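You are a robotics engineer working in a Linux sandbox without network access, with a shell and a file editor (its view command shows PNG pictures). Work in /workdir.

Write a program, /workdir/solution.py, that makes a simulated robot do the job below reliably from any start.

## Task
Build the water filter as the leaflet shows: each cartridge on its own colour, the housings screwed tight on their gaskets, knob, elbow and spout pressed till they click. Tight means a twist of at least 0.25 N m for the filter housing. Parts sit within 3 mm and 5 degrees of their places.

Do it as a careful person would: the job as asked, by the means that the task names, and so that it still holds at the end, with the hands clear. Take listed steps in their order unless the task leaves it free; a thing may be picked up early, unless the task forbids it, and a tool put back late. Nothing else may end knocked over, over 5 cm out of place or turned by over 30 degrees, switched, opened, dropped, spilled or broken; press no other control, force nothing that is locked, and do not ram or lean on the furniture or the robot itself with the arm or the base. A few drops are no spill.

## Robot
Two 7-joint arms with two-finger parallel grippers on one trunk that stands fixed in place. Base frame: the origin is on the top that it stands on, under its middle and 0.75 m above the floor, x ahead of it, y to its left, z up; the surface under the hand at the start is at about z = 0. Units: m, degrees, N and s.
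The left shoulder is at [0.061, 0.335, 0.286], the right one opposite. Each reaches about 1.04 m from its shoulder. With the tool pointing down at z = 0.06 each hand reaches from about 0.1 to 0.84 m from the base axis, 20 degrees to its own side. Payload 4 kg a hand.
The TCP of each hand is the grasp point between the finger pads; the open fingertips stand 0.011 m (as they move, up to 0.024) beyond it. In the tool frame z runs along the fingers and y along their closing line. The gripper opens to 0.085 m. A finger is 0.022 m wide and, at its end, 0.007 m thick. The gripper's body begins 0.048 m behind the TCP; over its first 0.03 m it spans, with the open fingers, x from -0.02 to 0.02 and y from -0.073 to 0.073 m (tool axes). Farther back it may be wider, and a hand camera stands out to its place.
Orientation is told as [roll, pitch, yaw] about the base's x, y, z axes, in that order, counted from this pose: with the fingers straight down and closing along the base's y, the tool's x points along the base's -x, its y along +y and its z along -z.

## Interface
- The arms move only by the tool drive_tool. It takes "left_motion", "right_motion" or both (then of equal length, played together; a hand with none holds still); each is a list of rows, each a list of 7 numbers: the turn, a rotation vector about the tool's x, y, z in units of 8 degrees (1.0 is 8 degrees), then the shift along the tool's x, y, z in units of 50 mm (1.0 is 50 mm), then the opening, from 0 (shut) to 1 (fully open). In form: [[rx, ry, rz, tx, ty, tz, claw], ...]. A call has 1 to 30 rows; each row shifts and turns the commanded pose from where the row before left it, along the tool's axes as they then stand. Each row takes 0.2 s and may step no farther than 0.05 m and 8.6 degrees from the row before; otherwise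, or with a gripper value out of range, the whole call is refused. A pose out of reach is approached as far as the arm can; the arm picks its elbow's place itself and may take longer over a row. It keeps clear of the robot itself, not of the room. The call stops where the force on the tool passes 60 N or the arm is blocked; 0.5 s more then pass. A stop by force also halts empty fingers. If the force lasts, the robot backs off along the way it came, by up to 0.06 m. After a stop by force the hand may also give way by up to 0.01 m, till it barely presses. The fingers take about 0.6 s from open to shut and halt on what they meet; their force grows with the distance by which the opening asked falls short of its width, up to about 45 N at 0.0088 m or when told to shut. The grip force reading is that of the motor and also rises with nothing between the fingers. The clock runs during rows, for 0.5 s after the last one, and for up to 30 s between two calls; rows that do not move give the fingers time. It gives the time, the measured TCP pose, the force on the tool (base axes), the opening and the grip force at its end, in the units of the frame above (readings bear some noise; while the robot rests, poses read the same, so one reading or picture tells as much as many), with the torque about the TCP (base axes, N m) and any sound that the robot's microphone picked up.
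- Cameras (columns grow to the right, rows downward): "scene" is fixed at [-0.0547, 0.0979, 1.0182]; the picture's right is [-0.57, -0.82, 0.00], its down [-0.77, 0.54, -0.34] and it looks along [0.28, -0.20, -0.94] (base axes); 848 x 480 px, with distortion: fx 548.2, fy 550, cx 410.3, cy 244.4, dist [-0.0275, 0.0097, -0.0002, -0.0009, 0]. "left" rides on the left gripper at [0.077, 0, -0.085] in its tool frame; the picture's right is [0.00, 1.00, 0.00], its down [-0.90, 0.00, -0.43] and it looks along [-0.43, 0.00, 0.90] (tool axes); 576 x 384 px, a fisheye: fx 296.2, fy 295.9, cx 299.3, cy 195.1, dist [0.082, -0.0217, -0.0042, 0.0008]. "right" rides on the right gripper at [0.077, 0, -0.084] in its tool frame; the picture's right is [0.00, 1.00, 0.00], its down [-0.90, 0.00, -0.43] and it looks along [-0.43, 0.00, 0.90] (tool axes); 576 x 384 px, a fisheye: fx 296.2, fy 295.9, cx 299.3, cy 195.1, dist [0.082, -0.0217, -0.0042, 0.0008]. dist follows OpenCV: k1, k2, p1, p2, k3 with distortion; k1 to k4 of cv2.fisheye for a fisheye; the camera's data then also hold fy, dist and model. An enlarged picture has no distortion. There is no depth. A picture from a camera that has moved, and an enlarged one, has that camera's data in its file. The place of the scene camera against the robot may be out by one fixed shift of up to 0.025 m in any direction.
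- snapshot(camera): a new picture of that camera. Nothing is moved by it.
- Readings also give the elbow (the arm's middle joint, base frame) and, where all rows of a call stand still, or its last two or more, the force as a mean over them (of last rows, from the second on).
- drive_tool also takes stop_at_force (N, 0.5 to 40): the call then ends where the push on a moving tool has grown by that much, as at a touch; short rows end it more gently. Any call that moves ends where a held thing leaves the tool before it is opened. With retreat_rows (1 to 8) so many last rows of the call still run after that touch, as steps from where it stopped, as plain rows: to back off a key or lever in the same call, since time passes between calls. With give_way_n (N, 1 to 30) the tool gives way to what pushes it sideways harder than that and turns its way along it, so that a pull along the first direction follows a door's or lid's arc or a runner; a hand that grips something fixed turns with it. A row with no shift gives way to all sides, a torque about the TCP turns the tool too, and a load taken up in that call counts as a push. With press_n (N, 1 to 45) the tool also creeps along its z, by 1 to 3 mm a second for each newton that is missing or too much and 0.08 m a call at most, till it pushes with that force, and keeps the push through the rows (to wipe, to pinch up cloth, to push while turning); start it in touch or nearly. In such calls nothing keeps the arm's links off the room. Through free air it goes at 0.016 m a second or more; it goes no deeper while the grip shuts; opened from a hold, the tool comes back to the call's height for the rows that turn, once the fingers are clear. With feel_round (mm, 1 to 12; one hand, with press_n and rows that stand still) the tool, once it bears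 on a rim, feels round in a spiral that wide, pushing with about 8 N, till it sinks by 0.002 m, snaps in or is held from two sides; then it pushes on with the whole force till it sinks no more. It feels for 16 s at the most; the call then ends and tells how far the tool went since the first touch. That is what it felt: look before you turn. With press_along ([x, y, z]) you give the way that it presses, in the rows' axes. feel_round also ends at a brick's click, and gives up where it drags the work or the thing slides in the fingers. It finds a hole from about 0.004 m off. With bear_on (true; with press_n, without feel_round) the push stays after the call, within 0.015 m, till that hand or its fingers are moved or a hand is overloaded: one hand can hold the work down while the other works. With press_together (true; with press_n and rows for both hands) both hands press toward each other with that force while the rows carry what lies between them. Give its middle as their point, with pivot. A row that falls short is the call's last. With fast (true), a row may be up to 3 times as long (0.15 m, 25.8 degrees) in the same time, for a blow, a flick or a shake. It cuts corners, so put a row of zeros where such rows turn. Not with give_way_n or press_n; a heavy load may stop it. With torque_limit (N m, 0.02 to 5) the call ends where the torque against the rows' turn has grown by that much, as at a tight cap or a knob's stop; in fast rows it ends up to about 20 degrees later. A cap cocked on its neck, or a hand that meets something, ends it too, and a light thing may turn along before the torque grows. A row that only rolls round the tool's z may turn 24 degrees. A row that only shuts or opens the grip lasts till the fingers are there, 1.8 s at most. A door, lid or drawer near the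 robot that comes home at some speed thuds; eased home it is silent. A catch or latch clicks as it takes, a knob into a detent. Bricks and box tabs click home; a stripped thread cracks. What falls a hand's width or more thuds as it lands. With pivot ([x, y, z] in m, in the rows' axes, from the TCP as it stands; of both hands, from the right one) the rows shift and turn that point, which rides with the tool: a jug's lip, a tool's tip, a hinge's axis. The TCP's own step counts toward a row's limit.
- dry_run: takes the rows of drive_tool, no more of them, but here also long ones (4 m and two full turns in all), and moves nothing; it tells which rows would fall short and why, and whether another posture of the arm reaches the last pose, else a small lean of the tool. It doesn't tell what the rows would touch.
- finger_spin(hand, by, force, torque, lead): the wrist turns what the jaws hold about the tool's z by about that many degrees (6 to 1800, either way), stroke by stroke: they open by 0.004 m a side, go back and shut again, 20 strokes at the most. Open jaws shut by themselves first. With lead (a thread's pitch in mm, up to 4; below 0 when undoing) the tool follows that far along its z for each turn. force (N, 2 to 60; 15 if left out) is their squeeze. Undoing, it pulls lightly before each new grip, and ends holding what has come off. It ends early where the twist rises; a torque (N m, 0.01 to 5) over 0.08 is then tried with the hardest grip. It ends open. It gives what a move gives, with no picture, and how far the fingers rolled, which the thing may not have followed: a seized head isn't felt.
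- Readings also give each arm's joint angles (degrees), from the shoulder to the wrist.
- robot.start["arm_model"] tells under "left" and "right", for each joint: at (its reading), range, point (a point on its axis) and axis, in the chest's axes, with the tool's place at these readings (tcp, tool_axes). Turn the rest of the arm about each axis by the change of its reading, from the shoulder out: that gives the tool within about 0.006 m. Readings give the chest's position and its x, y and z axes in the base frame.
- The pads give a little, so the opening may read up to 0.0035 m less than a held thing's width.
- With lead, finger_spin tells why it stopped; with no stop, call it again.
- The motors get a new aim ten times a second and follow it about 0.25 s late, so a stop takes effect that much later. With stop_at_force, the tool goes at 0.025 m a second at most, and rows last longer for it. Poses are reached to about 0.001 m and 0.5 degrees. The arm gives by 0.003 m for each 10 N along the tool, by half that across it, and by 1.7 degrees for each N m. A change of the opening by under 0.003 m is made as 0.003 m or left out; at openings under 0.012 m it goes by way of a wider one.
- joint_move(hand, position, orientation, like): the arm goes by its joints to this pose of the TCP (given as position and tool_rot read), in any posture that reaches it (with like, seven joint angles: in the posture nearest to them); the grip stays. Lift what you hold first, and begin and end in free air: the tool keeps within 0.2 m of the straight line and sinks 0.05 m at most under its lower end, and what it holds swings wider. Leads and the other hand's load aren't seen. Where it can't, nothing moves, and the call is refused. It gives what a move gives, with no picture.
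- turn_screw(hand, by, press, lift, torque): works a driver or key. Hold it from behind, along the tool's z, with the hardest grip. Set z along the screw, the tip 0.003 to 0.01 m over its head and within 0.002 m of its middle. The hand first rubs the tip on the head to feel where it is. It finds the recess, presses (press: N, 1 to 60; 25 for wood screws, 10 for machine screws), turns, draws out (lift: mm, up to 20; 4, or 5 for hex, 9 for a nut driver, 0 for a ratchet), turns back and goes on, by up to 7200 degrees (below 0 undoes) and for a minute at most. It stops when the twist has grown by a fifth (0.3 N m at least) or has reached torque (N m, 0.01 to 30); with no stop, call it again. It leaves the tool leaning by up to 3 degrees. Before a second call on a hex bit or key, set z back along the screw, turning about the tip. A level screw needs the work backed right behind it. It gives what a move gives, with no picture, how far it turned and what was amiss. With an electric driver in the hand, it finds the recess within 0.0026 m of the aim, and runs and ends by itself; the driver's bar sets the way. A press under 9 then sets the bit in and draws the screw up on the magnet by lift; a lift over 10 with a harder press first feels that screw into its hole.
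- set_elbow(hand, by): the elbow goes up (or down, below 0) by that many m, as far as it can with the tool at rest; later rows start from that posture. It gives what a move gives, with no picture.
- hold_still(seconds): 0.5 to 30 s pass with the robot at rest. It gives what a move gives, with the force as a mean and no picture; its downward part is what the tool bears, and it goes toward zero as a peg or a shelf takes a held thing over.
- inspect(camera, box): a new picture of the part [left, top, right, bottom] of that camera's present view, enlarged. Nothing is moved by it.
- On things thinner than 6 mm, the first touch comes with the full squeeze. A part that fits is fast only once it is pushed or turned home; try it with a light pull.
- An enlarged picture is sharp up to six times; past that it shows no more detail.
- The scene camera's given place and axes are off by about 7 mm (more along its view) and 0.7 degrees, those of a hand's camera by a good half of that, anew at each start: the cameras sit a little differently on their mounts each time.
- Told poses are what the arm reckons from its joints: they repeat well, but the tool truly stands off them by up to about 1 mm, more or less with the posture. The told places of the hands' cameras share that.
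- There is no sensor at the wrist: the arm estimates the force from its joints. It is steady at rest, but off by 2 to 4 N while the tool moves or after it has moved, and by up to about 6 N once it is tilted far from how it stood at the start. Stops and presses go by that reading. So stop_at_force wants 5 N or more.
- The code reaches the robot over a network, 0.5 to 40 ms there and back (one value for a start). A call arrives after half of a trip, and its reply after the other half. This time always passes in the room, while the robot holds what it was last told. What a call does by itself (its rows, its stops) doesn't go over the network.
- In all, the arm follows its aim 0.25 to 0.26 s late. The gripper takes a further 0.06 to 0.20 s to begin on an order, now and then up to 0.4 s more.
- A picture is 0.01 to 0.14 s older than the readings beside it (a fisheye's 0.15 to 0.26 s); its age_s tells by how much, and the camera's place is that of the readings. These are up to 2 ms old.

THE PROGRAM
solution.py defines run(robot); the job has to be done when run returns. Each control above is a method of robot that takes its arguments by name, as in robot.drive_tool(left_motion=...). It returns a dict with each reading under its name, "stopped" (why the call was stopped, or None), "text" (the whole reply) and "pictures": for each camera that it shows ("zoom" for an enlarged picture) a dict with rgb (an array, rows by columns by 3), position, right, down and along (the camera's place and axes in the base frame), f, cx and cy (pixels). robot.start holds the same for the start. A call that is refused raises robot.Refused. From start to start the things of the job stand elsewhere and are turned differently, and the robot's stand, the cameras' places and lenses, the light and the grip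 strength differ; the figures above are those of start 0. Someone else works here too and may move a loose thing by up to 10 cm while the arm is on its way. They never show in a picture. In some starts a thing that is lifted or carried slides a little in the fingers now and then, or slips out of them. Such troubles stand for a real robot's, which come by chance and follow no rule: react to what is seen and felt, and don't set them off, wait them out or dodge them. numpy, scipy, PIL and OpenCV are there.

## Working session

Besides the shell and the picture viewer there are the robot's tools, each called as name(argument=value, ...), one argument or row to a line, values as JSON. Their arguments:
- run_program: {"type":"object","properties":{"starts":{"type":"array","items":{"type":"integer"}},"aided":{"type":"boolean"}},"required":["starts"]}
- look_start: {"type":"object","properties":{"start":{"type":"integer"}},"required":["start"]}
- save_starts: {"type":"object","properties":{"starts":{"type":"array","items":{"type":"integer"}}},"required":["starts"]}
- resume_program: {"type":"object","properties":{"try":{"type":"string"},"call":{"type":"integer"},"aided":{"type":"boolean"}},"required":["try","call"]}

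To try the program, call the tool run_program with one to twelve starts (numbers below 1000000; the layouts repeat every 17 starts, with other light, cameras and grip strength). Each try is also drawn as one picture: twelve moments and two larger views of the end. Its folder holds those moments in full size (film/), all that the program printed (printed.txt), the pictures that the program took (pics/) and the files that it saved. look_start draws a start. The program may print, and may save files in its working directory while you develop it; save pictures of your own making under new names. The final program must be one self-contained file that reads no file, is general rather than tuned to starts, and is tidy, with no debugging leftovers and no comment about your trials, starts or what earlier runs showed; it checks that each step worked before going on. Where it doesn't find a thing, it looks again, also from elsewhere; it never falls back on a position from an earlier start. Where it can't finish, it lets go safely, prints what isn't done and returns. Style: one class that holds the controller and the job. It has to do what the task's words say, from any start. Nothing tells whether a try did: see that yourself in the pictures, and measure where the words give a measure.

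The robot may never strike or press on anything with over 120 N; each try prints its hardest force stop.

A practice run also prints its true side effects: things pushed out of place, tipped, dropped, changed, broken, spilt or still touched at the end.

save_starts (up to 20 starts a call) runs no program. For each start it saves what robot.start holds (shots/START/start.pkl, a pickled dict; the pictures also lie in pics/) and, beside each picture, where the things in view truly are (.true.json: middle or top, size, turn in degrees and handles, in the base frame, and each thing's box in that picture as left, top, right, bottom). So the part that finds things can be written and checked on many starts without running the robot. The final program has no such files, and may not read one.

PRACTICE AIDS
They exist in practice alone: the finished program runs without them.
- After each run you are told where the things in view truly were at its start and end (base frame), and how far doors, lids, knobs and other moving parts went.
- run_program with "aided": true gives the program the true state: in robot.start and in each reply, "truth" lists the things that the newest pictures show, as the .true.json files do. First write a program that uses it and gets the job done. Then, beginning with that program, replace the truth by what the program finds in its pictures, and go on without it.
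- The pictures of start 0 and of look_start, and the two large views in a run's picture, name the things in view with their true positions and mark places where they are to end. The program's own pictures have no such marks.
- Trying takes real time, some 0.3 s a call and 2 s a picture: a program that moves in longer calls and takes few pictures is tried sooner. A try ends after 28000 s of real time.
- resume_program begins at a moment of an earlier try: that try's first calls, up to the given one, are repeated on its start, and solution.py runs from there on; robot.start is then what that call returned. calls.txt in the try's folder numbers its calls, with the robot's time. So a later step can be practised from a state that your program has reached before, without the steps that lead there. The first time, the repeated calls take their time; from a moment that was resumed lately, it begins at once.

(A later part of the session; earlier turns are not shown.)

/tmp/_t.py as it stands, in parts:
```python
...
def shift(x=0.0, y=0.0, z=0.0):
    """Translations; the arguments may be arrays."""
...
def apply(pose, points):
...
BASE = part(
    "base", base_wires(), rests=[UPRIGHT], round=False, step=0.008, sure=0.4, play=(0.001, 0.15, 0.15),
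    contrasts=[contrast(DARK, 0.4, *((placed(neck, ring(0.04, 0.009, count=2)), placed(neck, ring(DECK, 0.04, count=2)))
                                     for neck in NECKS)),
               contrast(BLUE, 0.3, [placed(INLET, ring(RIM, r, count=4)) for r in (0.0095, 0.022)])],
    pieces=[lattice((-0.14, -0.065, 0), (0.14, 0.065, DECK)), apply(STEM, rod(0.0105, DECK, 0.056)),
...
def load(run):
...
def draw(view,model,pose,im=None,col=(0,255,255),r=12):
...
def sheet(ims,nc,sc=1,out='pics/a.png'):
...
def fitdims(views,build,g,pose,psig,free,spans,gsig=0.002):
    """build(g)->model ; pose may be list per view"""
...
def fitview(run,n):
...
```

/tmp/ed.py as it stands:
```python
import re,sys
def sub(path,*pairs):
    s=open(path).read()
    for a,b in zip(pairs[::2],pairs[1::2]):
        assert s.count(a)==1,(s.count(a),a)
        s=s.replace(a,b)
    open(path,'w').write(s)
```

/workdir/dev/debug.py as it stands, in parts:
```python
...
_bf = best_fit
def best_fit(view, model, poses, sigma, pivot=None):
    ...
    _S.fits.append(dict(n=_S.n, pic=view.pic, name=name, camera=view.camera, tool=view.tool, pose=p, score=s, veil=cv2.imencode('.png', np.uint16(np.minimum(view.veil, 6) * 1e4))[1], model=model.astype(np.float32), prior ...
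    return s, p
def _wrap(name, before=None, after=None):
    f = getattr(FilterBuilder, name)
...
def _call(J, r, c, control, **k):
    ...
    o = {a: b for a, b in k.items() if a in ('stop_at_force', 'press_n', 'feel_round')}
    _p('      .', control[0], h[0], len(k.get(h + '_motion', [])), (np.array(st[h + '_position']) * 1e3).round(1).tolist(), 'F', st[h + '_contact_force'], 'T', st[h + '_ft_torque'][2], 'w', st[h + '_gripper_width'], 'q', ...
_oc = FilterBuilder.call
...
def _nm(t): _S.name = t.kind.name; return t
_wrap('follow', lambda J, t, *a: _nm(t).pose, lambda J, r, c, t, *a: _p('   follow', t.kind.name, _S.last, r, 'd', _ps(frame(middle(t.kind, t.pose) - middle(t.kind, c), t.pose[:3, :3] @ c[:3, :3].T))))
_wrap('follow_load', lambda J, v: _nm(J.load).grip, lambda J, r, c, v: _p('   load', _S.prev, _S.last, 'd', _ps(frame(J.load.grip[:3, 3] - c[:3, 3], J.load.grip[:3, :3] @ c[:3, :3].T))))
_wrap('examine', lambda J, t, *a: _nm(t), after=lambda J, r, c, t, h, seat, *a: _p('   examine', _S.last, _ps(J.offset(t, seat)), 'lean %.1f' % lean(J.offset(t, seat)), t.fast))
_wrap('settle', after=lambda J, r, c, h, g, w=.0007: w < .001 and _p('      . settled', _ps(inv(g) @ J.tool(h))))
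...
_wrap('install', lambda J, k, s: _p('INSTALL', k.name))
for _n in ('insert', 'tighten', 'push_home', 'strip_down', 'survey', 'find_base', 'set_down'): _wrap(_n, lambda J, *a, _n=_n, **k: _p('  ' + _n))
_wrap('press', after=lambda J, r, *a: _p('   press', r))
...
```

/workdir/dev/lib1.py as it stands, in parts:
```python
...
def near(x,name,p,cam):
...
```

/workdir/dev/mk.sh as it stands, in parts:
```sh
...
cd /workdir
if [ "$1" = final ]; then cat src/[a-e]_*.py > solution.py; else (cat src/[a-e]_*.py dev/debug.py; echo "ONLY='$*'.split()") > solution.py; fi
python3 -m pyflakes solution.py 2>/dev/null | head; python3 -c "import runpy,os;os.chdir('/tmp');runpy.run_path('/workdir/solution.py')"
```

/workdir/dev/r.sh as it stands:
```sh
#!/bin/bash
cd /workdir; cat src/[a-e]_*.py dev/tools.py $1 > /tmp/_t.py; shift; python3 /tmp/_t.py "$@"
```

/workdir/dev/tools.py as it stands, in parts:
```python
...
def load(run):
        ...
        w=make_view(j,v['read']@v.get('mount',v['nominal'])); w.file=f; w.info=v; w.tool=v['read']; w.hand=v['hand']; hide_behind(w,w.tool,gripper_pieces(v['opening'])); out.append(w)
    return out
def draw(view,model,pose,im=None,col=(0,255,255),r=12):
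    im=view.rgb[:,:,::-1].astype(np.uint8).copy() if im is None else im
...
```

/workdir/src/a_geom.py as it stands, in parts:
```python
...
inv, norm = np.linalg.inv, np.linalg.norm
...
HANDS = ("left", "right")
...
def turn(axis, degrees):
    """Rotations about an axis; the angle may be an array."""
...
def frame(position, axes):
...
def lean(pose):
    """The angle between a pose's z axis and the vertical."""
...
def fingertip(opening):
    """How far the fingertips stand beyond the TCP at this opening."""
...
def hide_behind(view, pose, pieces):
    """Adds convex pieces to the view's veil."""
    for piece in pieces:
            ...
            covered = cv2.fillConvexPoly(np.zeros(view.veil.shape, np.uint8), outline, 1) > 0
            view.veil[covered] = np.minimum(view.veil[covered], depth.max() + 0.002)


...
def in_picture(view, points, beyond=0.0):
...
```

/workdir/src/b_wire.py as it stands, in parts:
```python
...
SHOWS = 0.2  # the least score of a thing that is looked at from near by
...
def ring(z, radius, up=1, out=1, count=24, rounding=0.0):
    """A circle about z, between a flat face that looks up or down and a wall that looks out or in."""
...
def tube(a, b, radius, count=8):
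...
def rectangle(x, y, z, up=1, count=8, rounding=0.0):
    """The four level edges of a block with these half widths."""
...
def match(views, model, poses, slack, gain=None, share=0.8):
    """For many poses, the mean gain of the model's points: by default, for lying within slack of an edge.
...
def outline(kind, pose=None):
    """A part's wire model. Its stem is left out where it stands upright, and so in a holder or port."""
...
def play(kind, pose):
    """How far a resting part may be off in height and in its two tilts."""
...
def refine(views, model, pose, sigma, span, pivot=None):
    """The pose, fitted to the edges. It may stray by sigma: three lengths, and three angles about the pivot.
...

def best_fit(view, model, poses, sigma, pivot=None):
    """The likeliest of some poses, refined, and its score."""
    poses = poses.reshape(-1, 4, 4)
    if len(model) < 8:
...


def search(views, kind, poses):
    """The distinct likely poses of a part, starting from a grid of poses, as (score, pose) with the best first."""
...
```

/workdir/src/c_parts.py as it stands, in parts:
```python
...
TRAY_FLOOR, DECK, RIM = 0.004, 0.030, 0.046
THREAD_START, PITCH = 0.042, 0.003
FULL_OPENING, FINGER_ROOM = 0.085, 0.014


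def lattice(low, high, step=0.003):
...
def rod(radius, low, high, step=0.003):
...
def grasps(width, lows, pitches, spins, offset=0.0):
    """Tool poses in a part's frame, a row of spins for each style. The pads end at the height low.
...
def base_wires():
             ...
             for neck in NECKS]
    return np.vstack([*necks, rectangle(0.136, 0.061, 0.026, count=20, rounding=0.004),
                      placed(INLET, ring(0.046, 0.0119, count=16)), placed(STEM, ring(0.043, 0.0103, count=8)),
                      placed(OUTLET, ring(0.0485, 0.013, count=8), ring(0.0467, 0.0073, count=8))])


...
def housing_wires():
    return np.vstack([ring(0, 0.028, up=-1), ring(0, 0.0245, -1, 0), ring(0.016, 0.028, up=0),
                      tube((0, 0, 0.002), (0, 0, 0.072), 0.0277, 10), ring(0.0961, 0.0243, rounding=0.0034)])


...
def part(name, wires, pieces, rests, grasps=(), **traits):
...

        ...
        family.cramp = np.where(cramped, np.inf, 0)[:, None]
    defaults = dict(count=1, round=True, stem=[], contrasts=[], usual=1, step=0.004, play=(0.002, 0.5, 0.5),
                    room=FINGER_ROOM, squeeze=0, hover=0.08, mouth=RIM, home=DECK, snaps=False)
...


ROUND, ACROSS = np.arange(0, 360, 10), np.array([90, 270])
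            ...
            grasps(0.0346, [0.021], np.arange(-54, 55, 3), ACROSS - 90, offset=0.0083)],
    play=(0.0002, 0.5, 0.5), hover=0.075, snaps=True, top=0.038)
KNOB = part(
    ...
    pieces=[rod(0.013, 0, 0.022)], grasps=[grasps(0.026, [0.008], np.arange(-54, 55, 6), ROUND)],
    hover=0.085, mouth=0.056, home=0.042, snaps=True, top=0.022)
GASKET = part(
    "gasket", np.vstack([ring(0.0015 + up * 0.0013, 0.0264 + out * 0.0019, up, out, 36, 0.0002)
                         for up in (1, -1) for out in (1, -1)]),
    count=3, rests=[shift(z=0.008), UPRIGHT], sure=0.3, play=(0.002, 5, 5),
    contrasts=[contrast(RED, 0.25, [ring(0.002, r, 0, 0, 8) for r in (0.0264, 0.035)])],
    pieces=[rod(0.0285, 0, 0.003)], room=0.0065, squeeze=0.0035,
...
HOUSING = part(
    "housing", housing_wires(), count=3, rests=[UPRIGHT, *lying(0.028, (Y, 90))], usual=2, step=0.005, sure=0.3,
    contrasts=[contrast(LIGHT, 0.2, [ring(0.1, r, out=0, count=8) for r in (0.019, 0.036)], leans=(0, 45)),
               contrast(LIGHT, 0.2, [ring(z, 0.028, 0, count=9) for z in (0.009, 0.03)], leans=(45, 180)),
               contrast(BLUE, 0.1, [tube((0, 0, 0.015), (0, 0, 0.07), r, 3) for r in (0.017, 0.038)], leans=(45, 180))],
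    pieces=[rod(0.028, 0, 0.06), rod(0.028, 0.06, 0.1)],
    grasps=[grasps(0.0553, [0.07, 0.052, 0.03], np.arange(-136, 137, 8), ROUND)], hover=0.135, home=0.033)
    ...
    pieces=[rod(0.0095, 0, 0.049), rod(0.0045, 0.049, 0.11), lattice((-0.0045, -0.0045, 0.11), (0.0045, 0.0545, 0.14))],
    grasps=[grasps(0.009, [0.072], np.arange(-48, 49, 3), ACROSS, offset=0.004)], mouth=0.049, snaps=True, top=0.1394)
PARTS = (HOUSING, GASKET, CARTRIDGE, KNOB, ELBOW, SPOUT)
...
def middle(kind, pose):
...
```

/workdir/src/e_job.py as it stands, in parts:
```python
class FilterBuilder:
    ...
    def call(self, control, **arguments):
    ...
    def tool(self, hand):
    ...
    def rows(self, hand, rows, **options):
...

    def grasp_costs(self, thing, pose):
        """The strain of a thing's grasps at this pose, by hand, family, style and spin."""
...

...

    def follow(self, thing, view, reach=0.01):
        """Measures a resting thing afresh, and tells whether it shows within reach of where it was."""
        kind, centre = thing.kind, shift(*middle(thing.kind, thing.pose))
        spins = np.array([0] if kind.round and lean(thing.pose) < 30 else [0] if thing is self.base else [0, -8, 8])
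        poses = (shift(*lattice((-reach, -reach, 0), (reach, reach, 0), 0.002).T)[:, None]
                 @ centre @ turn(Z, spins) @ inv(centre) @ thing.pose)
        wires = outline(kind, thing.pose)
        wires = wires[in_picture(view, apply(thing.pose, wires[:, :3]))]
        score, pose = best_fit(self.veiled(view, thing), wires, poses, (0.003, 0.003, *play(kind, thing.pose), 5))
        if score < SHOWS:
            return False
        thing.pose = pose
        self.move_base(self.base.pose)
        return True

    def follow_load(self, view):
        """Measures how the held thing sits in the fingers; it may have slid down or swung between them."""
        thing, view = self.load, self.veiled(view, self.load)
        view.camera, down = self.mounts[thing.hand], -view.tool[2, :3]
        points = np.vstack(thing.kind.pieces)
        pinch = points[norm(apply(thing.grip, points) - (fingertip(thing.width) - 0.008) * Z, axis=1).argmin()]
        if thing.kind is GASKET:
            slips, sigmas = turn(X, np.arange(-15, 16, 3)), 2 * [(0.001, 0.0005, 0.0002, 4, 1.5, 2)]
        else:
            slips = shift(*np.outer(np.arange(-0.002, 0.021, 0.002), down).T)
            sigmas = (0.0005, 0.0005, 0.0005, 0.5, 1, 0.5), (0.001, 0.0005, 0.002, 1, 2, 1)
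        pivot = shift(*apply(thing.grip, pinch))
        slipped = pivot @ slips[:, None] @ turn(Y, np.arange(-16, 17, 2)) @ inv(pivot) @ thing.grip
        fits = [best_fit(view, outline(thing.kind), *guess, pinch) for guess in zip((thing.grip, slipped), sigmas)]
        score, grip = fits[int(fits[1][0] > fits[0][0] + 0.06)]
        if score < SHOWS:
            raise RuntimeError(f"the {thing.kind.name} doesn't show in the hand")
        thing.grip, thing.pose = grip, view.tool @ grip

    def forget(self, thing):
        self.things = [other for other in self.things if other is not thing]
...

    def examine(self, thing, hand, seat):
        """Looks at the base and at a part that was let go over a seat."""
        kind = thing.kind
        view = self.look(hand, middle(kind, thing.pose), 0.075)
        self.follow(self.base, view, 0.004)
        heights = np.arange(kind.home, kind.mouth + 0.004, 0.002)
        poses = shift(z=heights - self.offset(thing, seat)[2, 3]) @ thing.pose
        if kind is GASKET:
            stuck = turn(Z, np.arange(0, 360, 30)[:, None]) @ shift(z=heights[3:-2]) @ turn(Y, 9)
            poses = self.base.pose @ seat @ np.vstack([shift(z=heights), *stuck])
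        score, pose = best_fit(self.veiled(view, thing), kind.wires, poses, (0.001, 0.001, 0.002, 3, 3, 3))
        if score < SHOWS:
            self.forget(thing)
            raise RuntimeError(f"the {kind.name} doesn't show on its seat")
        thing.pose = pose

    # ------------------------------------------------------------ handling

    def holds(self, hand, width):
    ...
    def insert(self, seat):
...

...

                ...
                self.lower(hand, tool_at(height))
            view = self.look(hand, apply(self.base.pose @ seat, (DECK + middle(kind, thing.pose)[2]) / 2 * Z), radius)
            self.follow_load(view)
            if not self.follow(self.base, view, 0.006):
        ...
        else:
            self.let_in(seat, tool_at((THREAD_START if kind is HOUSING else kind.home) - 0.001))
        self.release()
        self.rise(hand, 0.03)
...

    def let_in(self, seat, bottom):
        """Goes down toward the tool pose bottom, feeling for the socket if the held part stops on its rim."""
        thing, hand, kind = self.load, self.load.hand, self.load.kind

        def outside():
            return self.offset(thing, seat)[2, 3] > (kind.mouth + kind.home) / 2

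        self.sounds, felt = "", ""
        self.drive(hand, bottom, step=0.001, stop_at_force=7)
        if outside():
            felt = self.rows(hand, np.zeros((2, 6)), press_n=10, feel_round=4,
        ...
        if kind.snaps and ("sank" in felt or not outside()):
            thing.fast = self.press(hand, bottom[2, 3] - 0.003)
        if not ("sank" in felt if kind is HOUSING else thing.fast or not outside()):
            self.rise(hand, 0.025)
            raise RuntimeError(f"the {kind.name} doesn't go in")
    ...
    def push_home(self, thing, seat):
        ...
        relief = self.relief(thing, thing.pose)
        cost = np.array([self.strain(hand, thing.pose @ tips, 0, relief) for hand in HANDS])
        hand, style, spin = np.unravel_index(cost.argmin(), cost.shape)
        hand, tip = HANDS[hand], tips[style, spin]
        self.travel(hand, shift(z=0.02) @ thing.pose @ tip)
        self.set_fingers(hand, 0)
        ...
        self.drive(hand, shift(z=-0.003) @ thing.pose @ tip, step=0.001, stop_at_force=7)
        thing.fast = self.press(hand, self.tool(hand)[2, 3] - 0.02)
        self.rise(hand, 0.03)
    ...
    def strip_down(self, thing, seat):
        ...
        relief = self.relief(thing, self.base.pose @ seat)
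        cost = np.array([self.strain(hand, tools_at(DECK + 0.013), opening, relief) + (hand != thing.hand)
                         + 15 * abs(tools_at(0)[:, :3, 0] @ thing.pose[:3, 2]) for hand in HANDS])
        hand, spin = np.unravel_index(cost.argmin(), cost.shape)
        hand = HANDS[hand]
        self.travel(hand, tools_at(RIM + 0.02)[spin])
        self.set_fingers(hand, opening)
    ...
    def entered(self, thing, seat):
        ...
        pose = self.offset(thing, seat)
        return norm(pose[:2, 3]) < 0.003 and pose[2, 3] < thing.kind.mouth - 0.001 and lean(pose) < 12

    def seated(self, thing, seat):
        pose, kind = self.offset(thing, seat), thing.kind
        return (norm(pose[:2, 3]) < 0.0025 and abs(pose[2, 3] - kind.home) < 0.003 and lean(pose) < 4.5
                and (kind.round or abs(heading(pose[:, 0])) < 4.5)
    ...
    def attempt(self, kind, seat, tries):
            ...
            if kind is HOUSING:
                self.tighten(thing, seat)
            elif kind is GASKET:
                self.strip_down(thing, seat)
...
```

```bash
cd /workdir && cat > dev/t4.py <<'E'
def build(g):
    return np.vstack([ring(0, g['r0'], up=-1), ring(g['z1'], g['r0'], up=0), tube((0, 0, 0.02), (0, 0, 0.055), g['rt'], 8),
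      ring(0.1, g['r2'],out=0), ring(g['z3'], g['r3']), ring(g['z4'],g['r3'],up=0)][:6 if BAND else 5])
g=dict(r0=.028,z1=.016,rt=.027,r2=.0245,z3=.096,r3=.027,z4=.092)
ims=[];BAND=0
for run,ns,z in [('018_start3',(81,82),.0033),('018_start3',(101,102),.0033),('018_start9',(81,82),.003),('018_start3',(96,),.0413),('018_start3',(97,98),.0413),('018_start3',(100,),.0323),('018_start3',(114,),.0323),('018_start9',(91,92),.041)]:
    vs=[fitview(run,n) for n in ns]; p=vs[-1].F['pose']; c=vs[-1].camera[:3,3]; t=apply(p,(0,0,.09)); t=t+(t-c)*(z+.09-t[2])/(t-c)[2]
    p=shift(*t[:2],z)
    m,p=fitdims(vs,build,g,p,[.002,.002,0,.002,.002,0],['r0','z1','rt','r2','z3','r3'],np.geomspace(.0015,.0003,8),0.0015)
    v=vs[-1]; v.rgb=np.clip((v.rgb/255)**.7*280,0,255)
    ims.append(draw(v,m,p))
sheet([ims[i][100:520,110:470] for i in (0,1,2,3,4,6)],3,1.45)
E
dev/r.sh dev/t4.py
```

```text
share 0.81 pose [-0.26 -0.03  0.  ] [-0.01 -0.    0.  ] {'r0': 29.13, 'z1': 15.89, 'rt': 27.83, 'r2': 25.07, 'z3': 97.13, 'r3': 28.09}
share 0.63 pose [1.47 0.41 0.  ] [0.   0.01 0.  ] {'r0': 26.53, 'z1': 16.78, 'rt': 28.18, 'r2': 25.1, 'z3': 97.42, 'r3': 28.35}
share 0.63 pose [ 0.53 -1.19  0.  ] [-0.04  0.04  0.  ] {'r0': 26.75, 'z1': 16.11, 'rt': 27.11, 'r2': 25.29, 'z3': 97.64, 'r3': 28.17}
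share 0.92 pose [-0.23 -0.14  0.  ] [-0.01 -0.   -0.  ] {'r0': 29.39, 'z1': 16.61, 'rt': 28.34, 'r2': 25.09, 'z3': 97.3, 'r3': 28.2}
share 0.76 pose [ 0.46 -0.47  0.  ] [-0.03  0.02  0.  ] {'r0': 29.46, 'z1': 17.27, 'rt': 27.96, 'r2': 25.2, 'z3': 96.93, 'r3': 28.18}
share 0.84 pose [ 0.77 -0.62  0.  ] [-0.01  0.   -0.  ] {'r0': 29.04, 'z1': 15.91, 'rt': 27.81, 'r2': 25.19, 'z3': 96.64, 'r3': 28.16}
share 0.93 pose [ 0.52 -0.24  0.  ] [-0.01  0.01 -0.  ] {'r0': 29.04, 'z1': 16.24, 'rt': 26.35, 'r2': 25.22, 'z3': 96.66, 'r3': 28.19}
share 0.80 pose [ 0.38 -0.02  0.  ] [-0.01  0.03  0.  ] {'r0': 29.3, 'z1': 15.79, 'rt': 28.0, 'r2': 25.34, 'z3': 96.65, 'r3': 28.3}
```

View /workdir/pics/a.png

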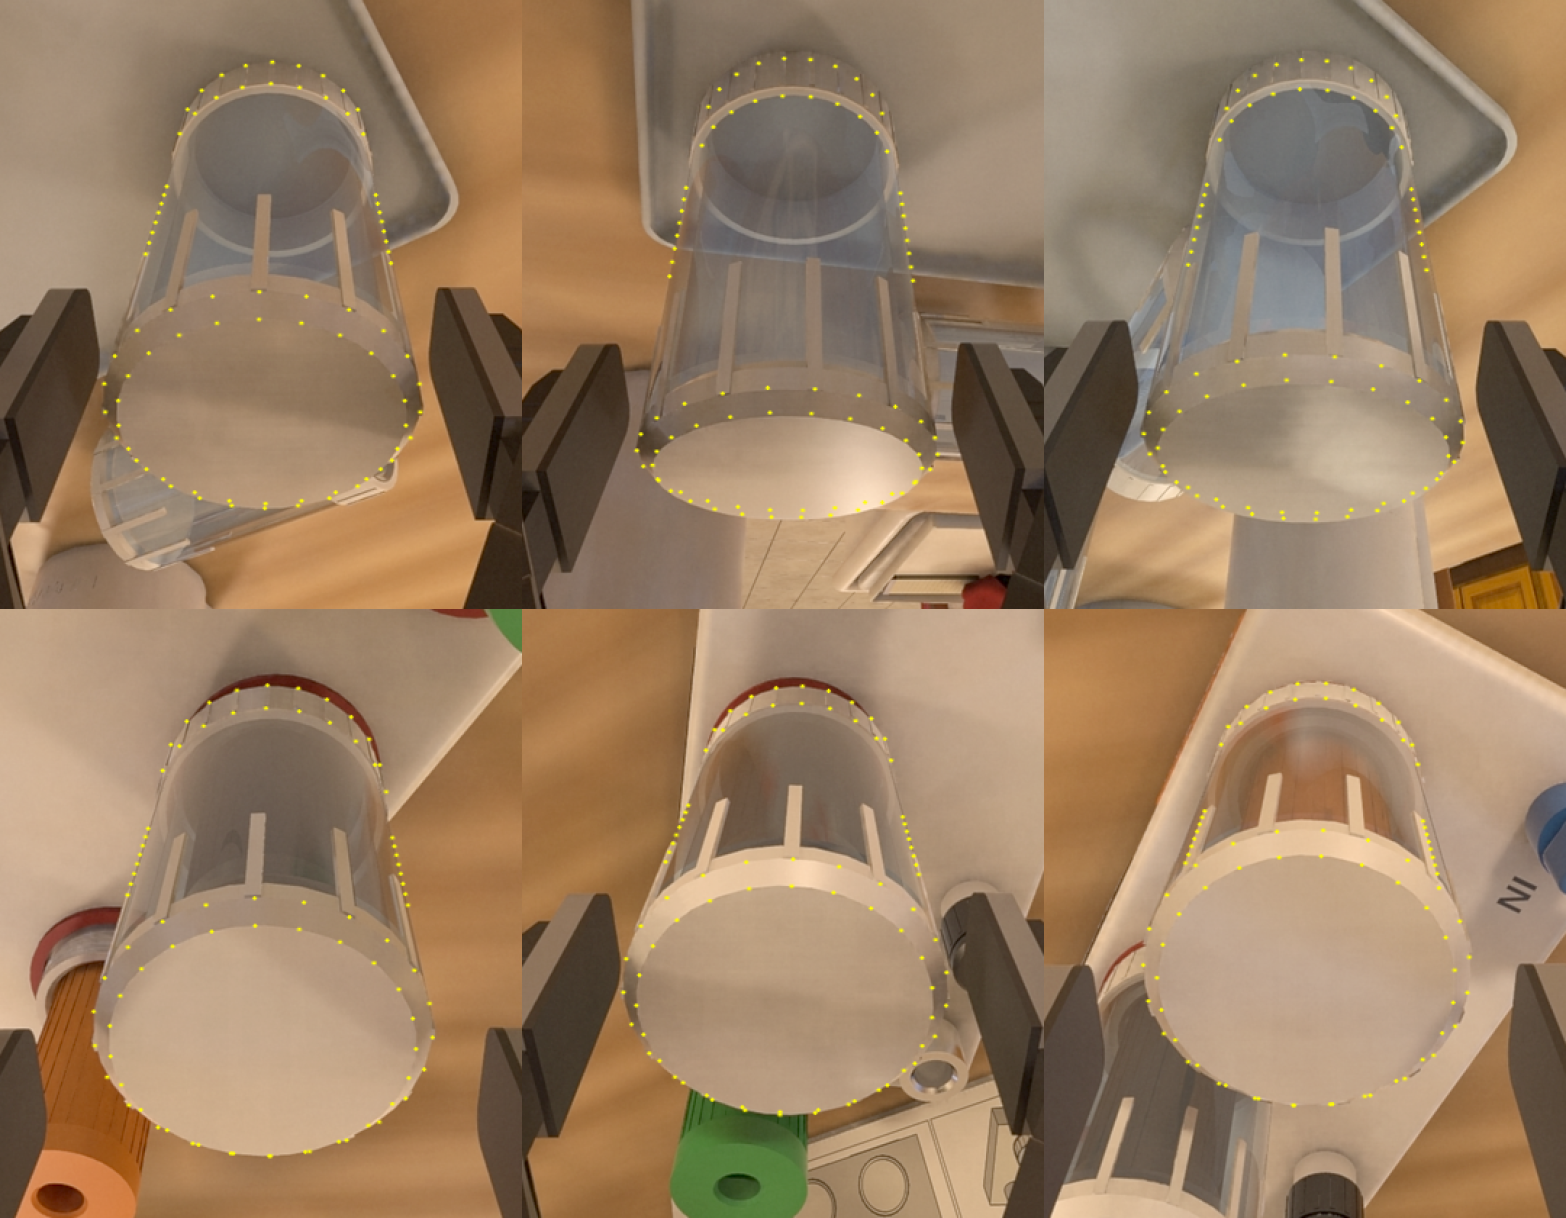

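```bash
cd /workdir && cat > dev/t4.py <<'E'
def build(g):
    return np.vstack([ring(0, .029, up=-1), ring(.016, .029, up=0), ring(.016, g['ri'], up=0), tube((0, 0, 0.02), (0, 0, 0.055), .028, 8),
      ring(0.1, .0252,out=0), ring(.097, .0282), ring(g['z4'],.0282,up=0)])
g=dict(ri=.0267,z4=.092)
for run,ns,z in [('018_start3',(81,82),.0033),('018_start3',(101,102),.0033),('018_start9',(81,82),.003),('018_start3',(96,),.0413),('018_start3',(97,98),.0413),('018_start3',(100,),.0323),('018_start3',(114,),.0323),('018_start9',(91,92),.041)]:
    vs=[fitview(run,n) for n in ns]; p=vs[-1].F['pose']; c=vs[-1].camera[:3,3]; t=apply(p,(0,0,.09)); t=t+(t-c)*(z+.09-t[2])/(t-c)[2]
    p=shift(*t[:2],z)
    m,p=fitdims(vs,build,g,p,[.002,.002,0.002,.002,.002,0],['ri','z4'],np.geomspace(.0015,.0003,8),0.001)
def build(g):
    return np.vstack([BASE.wires,rectangle(g['x'],g['y'],g['z'],-1,20,0.004)])
g=dict(x=.136,y=.061,z=.004); ims=[]
for run,n in [('018_start3',5),('018_start3',15),('018_start3',113),('018_start4',5),('018_start9',5),('018_start9',15),('018_start9',25),('018_start9',45)]:
    v=fitview(run,n); p=v.F['pose']
    m,p=fitdims([v],build,g,p,[.001,.001,0.0005,.001,.001,0.01],['z'],np.geomspace(.002,.0005,8),0.003)
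    ims.append(draw(v,m,p,r=20))
sheet(ims,4,.7)
E
dev/r.sh dev/t4.py
```

```text
share 0.83 pose [-0.16 -0.15 -0.02] [-0.09 -0.1   0.  ] {'ri': 26.35, 'z4': 92.79}
share 0.75 pose [1.78 0.51 0.61] [0.01 0.03 0.  ] {'ri': 26.12, 'z4': 92.78}
share 0.80 pose [ 1.23 -1.85  1.09] [-0.06  0.    0.  ] {'ri': 26.36, 'z4': 92.74}
share 0.86 pose [ 0.02 -0.07  0.21] [ 0.   -0.12 -0.  ] {'ri': 26.39, 'z4': 92.81}
share 0.80 pose [ 0.07 -0.16  0.3 ] [ 0.05  0.14 -0.  ] {'ri': 26.27, 'z4': 92.62}
share 0.83 pose [ 0.82 -0.75 -0.59] [0.   0.06 0.  ] {'ri': 26.53, 'z4': 92.53}
share 0.87 pose [ 0.6  -0.13 -0.42] [ 0.02  0.03 -0.  ] {'ri': 26.49, 'z4': 92.59}
share 0.79 pose [-0.17 -0.03  0.59] [-0.02  0.07 -0.  ] {'ri': 26.41, 'z4': 92.73}
share 0.85 pose [0.01 0.03 0.02] [ 0.   -0.01  0.01] {'z': 6.88}
share 0.95 pose [-0.01  0.03  0.05] [ 0.01  0.01 -0.  ] {'z': 7.1}
share 0.60 pose [ 0.11 -0.2   0.08] [-0.    0.   -0.02] {'z': 4.55}
share 0.93 pose [-0.   -0.01  0.02] [-0.01 -0.   -0.  ] {'z': 4.0}
share 0.88 pose [ 0.01 -0.01  0.01] [-0.01 -0.   -0.  ] {'z': 4.24}
share 0.91 pose [-0.    0.03 -0.07] [-0.   -0.01  0.  ] {'z': 4.25}
share 0.95 pose [-0.    0.01 -0.03] [0.   0.   0.02] {'z': 4.0}
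share 0.91 pose [0.01 0.   0.01] [ 0.   -0.    0.02] {'z': 4.28}
```

View /workdir/pics/a.png

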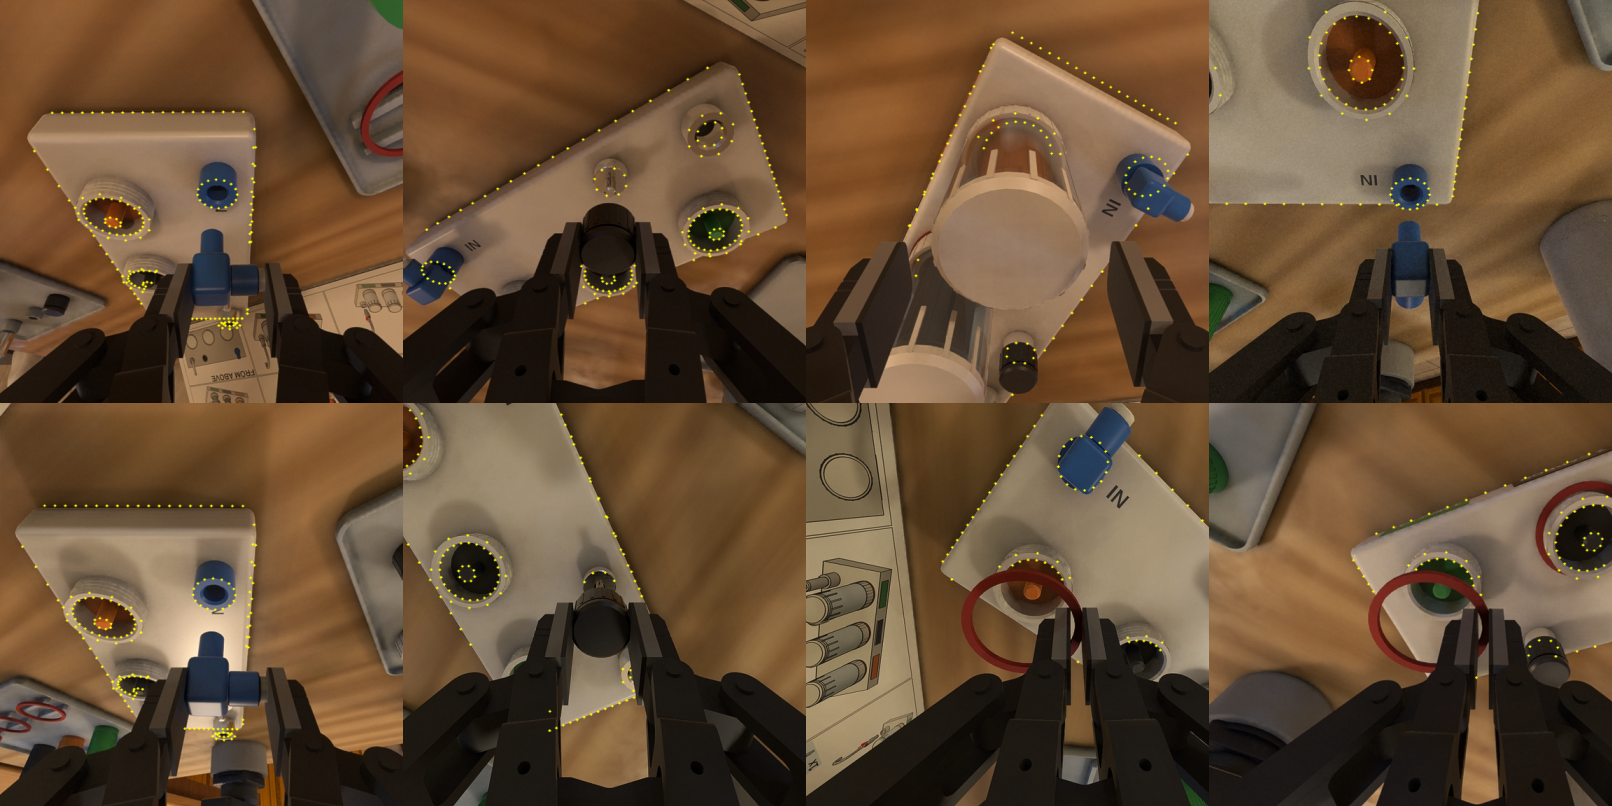

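```bash
cd /workdir && cat > /tmp/e.py <<'E'
import sys,re; sys.path.insert(0,'/workdir/dev')
from ed import sub
sub('src/a_geom.py',
'''    """Adds convex pieces to the view's veil."""''','''    """Adds convex pieces to the view's veil, each hiding what lies beyond its top."""''',
'''            view.veil[covered] = np.minimum(view.veil[covered], depth.max() + 0.002)''',
'''            top = depth[piece[:, 2] > piece[:, 2].max() - 0.004].max()
            view.veil[covered] = np.minimum(view.veil[covered], top + 0.002)''')
s=open('src/b_wire.py').read()
a=s.index('def best_fit'); b=s.index('def search')
s=s[:a]+'''def best_fit(view, model, guesses, pivot=None):
    """The score and pose of the best fit. Each guess is some poses and a sigma; the earlier ones are favoured."""
    best = 0, None
    for poses, sigma in guesses if len(model) > 8 else ():
        poses = poses.reshape(-1, 4, 4)
        pose = refine([view], model, poses[match([view], model, poses, 0.002, share=0.3).argmax()], sigma, 0.002, pivot)
        score = match([view], model, pose, 0.001, share=0.3)[0]
        if score > max(best[0] + 0.08, SHOWS):
            best = score, pose
    return best


'''+s[b:]
open('src/b_wire.py','w').write(s)
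sub('src/c_parts.py',
'''    return np.vstack([*necks, rectangle(0.136, 0.061, 0.026, count=20, rounding=0.004),
''','''    return np.vstack([*necks, rectangle(0.136, 0.061, 0.026, 1, 20, 0.004), rectangle(0.136, 0.061, 0.007, -1, 20, 0.004),
''',
'''    return np.vstack([ring(0, 0.028, up=-1), ring(0, 0.0245, -1, 0), ring(0.016, 0.028, up=0),
                      tube((0, 0, 0.002), (0, 0, 0.072), 0.0277, 10), ring(0.0961, 0.0243, rounding=0.0034)])
''','''    return np.vstack([ring(0, 0.029, up=-1), ring(0, 0.0245, -1, 0), ring(0.016, 0.029, up=0, count=12),
                      ring(0.016, 0.0264, up=0, count=12), tube((0, 0, 0.018), (0, 0, 0.072), 0.028, 10),
                      ring(0.0927, 0.0282, up=0), ring(0.097, 0.0282), ring(0.1, 0.0252, out=0)])
''',
'''    pieces=[rod(0.028, 0, 0.06), rod(0.028, 0.06, 0.1)],''','''    pieces=[rod(0.029, 0, 0.06), rod(0.0285, 0.06, 0.1)],''',
'''    defaults = dict(count=1,''','''    defaults = dict(top=np.vstack(pieces)[:, 2].max(), count=1,''',
''', snaps=True, top=0.038)''',''', snaps=True)''',''', snaps=True, top=0.022)''',''', snaps=True)''',''', snaps=True, top=0.1394)''',''', snaps=True)''')
s=open('src/e_job.py').read()
def rep(name,nxt,body):
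    global s
    a=s.index('    def '+name+'('); b=s.index(nxt,a+10)
    s=s[:a]+body+s[b:]
rep('follow','    def forget(','''    def follow(self, thing, view, reach=0.01):
        """Measures a resting thing afresh, and tells whether it shows within reach of where it was."""
        kind, centre = thing.kind, shift(*middle(thing.kind, thing.pose))
        spins = np.array([0] if kind.round and lean(thing.pose) < 30 or thing is self.base else [0, -8, 8])
        around = (shift(*lattice((-reach, -reach, 0), (reach, reach, 0), 0.002).T)[:, None]
                  @ centre @ turn(Z, spins) @ inv(centre) @ thing.pose)
        wires, sigma = outline(kind, thing.pose), (0.003, 0.003, *play(kind, thing.pose), 5)
        wires = wires[in_picture(view, apply(thing.pose, wires[:, :3]))]
        guesses = [(thing.pose, (0.001, 0.001, 0.0003, 0.1, 0.1, 0.5))] * (thing is self.base) + [(around, sigma)]
        score, pose = best_fit(self.veiled(view, thing), wires, guesses)
        if score:
            thing.pose = pose
            self.move_base(self.base.pose)
        return score > 0

    def follow_load(self, view):
        """Measures how the held thing sits in the fingers; it may have slid down or swung between them."""
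        thing, view = self.load, self.veiled(view, self.load)
        view.camera, down = self.mounts[thing.hand], -view.tool[2, :3]
        points = np.vstack(thing.kind.pieces)
        pinch = points[norm(apply(thing.grip, points) - (fingertip(thing.width) - 0.008) * Z, axis=1).argmin()]
        if thing.kind is GASKET:
            slips, sigmas = turn(X, np.arange(-15, 16, 3)), 2 * [(0.001, 0.0005, 0.0002, 4, 1.5, 2)]
        else:
            slips = shift(*np.outer(np.arange(-0.002, 0.021, 0.002), down).T)
            sigmas = (0.0005, 0.0005, 0.0005, 0.5, 1, 0.5), (0.001, 0.0005, 0.002, 1, 2, 1)
        pivot = shift(*apply(thing.grip, pinch))
        slipped = pivot @ slips[:, None] @ turn(Y, np.arange(-16, 17, 2)) @ inv(pivot) @ thing.grip
        score, grip = best_fit(view, outline(thing.kind), zip((thing.grip, slipped), sigmas), pinch)
        if not score:
            raise RuntimeError(f"the {thing.kind.name} doesn't show in the hand")
        thing.grip, thing.pose = grip, view.tool @ grip

''')
rep('examine','    # ----','''    def examine(self, thing, hand, seat):
        """Looks at the base and at a part that was let go over a seat: in its socket, or else somewhere near."""
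        kind = thing.kind
        view = self.look(hand, middle(kind, thing.pose), 0.07 + 0.3 * kind.top)
        self.follow(self.base, view, 0.006)
        socket, lifts = self.base.pose @ seat, shift(z=np.arange(kind.home, kind.mouth + 0.004, 0.002))
        if kind is GASKET:
            astray = socket @ turn(Z, np.arange(0, 360, 30)[:, None]) @ lifts[3:-2] @ turn(Y, 9)
        else:
            astray = shift(z=-self.offset(thing, seat)[2, 3]) @ lifts @ thing.pose
        score, pose = best_fit(self.veiled(view, thing), kind.wires, [
            (socket @ lifts, (0.0005, 0.0005, 0.002, 2, 2, 4)), (astray, (0.002, 0.002, 0.002, 3, 3, 4))])
        if not score:
            self.forget(thing)
            raise RuntimeError(f"the {kind.name} doesn't show on its seat")
        thing.pose = pose

''')
rep('tighten','    # ----','''    def screw(self, thing, seat, sense):
        """Turns a housing from above, stroke by stroke: down till it is tight, or (sense -1) a full turn back."""
        thing.pose = frame(thing.pose[:3, 3], self.base.pose[:3, :3])
        relief, width = self.relief(thing, thing.pose), HOUSING.grasps[0].width
        grips = grasps(width, [0.074], [0], ROUND).poses[0]
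        sweeps = thing.pose @ grips[:, None] @ turn(Z, sense * np.linspace(0, STROKE, 7))
        cost = [self.strain(hand, sweeps, width, relief).max(1) + (hand != thing.hand) / 2 for hand in HANDS]
        hand, first = self.cheapest(cost)
        self.straddle(thing, hand, grips[first], width)
        start, thing.fast = self.tool(hand), False
        for _ in range(16 if sense > 0 else 3):
            self.call("finger_spin", hand=hand, by=sense * STROKE, force=30, lead=sense * 1000 * PITCH,
                      torque=TIGHT if sense > 0 else 2 * TIGHT)
            if self.state["stopped"]:
                thing.fast = sense > 0 and "torque asked for" in self.state["stopped"]
                break
            height = max(self.tool(hand)[2, 3] - start[2, 3], HOUSING.home - THREAD_START - 0.001)
            self.drive(hand, shift(z=height) @ start)
        self.rows(hand, np.zeros((3, 6)))
        self.rise(hand, 0.03)
        self.examine(thing, hand, seat)

''')
open('src/e_job.py','w').write(s)
sub('src/e_job.py',
'''    def grasp_costs(''','''    def cheapest(self, costs):
        """The hand and the other indices of the least cost."""
        if np.isinf(np.min(costs)):
            raise RuntimeError("neither hand can get at it")
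        hand, *indices = np.unravel_index(np.argmin(costs), np.shape(costs))
        return HANDS[hand], *indices

    def grasp_costs(''',
'''        cost = np.array([self.strain(hand, thing.pose @ tips, 0, relief) for hand in HANDS])
        hand, style, spin = np.unravel_index(cost.argmin(), cost.shape)
        hand, tip = HANDS[hand], tips[style, spin]
''','''        hand, style, spin = self.cheapest([self.strain(hand, thing.pose @ tips, 0, relief) for hand in HANDS])
        tip = tips[style, spin]
''',
'''        thing.fast = self.press(hand, self.tool(hand)[2, 3] - 0.02)''','''        thing.fast |= self.press(hand, self.tool(hand)[2, 3] - 0.02)''',
'''        cost = np.array([self.strain(hand, tools_at(DECK + 0.013), opening, relief) + (hand != thing.hand)
                         + 15 * abs(tools_at(0)[:, :3, 0] @ thing.pose[:3, 2]) for hand in HANDS])
        hand, spin = np.unravel_index(cost.argmin(), cost.shape)
        hand = HANDS[hand]
''','''        hand, spin = self.cheapest([self.strain(hand, tools_at(DECK + 0.013), opening, relief) + (hand != thing.hand)
                                    + 15 * abs(tools_at(0)[:, :3, 0] @ thing.pose[:3, 2]) for hand in HANDS])
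''',
'''            view = self.look(hand, apply(self.base.pose @ seat, (DECK + middle(kind, thing.pose)[2]) / 2 * Z), radius)
''','''            centre = apply(self.base.pose @ seat, (DECK + middle(kind, thing.pose)[2]) / 2 * Z)
            view = self.look(hand, centre, radius + 0.3 * kind.top)
''',
'''            self.let_in(seat, tool_at((THREAD_START if kind is HOUSING else kind.home) - 0.001))
''','''            self.let_in(seat, tool_at)
''',
'''    def let_in(self, seat, bottom):
        """Goes down toward the tool pose bottom, feeling for the socket if the held part stops on its rim."""
        thing, hand, kind = self.load, self.load.hand, self.load.kind

        def outside():
            return self.offset(thing, seat)[2, 3] > (kind.mouth + kind.home) / 2

        self.sounds, felt = "", ""
        self.drive(hand, bottom, step=0.001, stop_at_force=7)
''','''    def let_in(self, seat, tool_at):
        """Lowers the held part into its socket, feeling for that if it stops on the rim."""
        thing, hand, kind = self.load, self.load.hand, self.load.kind
        bottom = THREAD_START if kind is HOUSING else kind.home

        def outside():
            return self.offset(thing, seat)[2, 3] > (kind.mouth + bottom) / 2

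        self.sounds, felt = "", ""
        self.drive(hand, tool_at(bottom - 0.001), step=0.001, stop_at_force=7)
''',
'''self.press(hand, bottom[2, 3] - 0.003)
        if not ("sank" in felt if kind is HOUSING else thing.fast or not outside()):
''','''self.press(hand, tool_at(bottom - 0.004)[2, 3])
        if outside() and not thing.fast and not (kind is HOUSING and "sank" in felt):
''',
'''        return norm(pose[:2, 3]) < 0.003 and pose[2, 3] < thing.kind.mouth - 0.001 and lean(pose) < 12
''','''        return norm(pose[:2, 3]) < 0.005 and pose[2, 3] < thing.kind.mouth - 0.001 and lean(pose) < 12
''',
'''        return (norm(pose[:2, 3]) < 0.0025 and''','''        return (norm(pose[:2, 3]) < 0.003 and''',
'''                self.tighten(thing, seat)
''','''                if thing.fast:  # it binds before it is down
                    self.screw(thing, seat, -1)
                self.screw(thing, seat, 1)
''')
sub('src/c_parts.py','THREAD_START, PITCH = 0.042, 0.003\n','THREAD_START, PITCH = 0.042, 0.003\nSTROKE, TIGHT = 120, 0.45  # degrees and N m, for screwing\n')
s=open('dev/debug.py').read()
s=s.replace('''def best_fit(view, model, poses, sigma, pivot=None):
    s, p = _bf(view, model, poses, sigma, pivot); name = _S.name
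''','''def best_fit(view, model, guesses, pivot=None):
    guesses = list(guesses); s, p = out = _bf(view, model, guesses, pivot); name = _S.name; poses = guesses[0][0]
    if p is None: p = poses.reshape(-1, 4, 4)[len(poses.reshape(-1,4,4))//2]
    if len(model) < 9: return out
''').replace("    return s, p\ndef _wrap","    return out\ndef _wrap").replace("'tighten'","'screw'").replace("_S.prev, _S.last","_S.last").replace("lambda J, t, *a: _nm(t), after=lambda J, r, c, t, h, seat","lambda J, t, *a: _nm(t), after=lambda J, r, c, t, h, seat")
s=s.replace("(st['stopped'] or '')[:110]","(st['stopped'] or '').replace('stopped in ','').replace('the force on the tool changed by as much as was asked; the commanded pose now','touch')[:70]")
open('dev/debug.py','w').write(s)
E
python3 /tmp/e.py && dev/mk.sh
```

```text
(no output)
```

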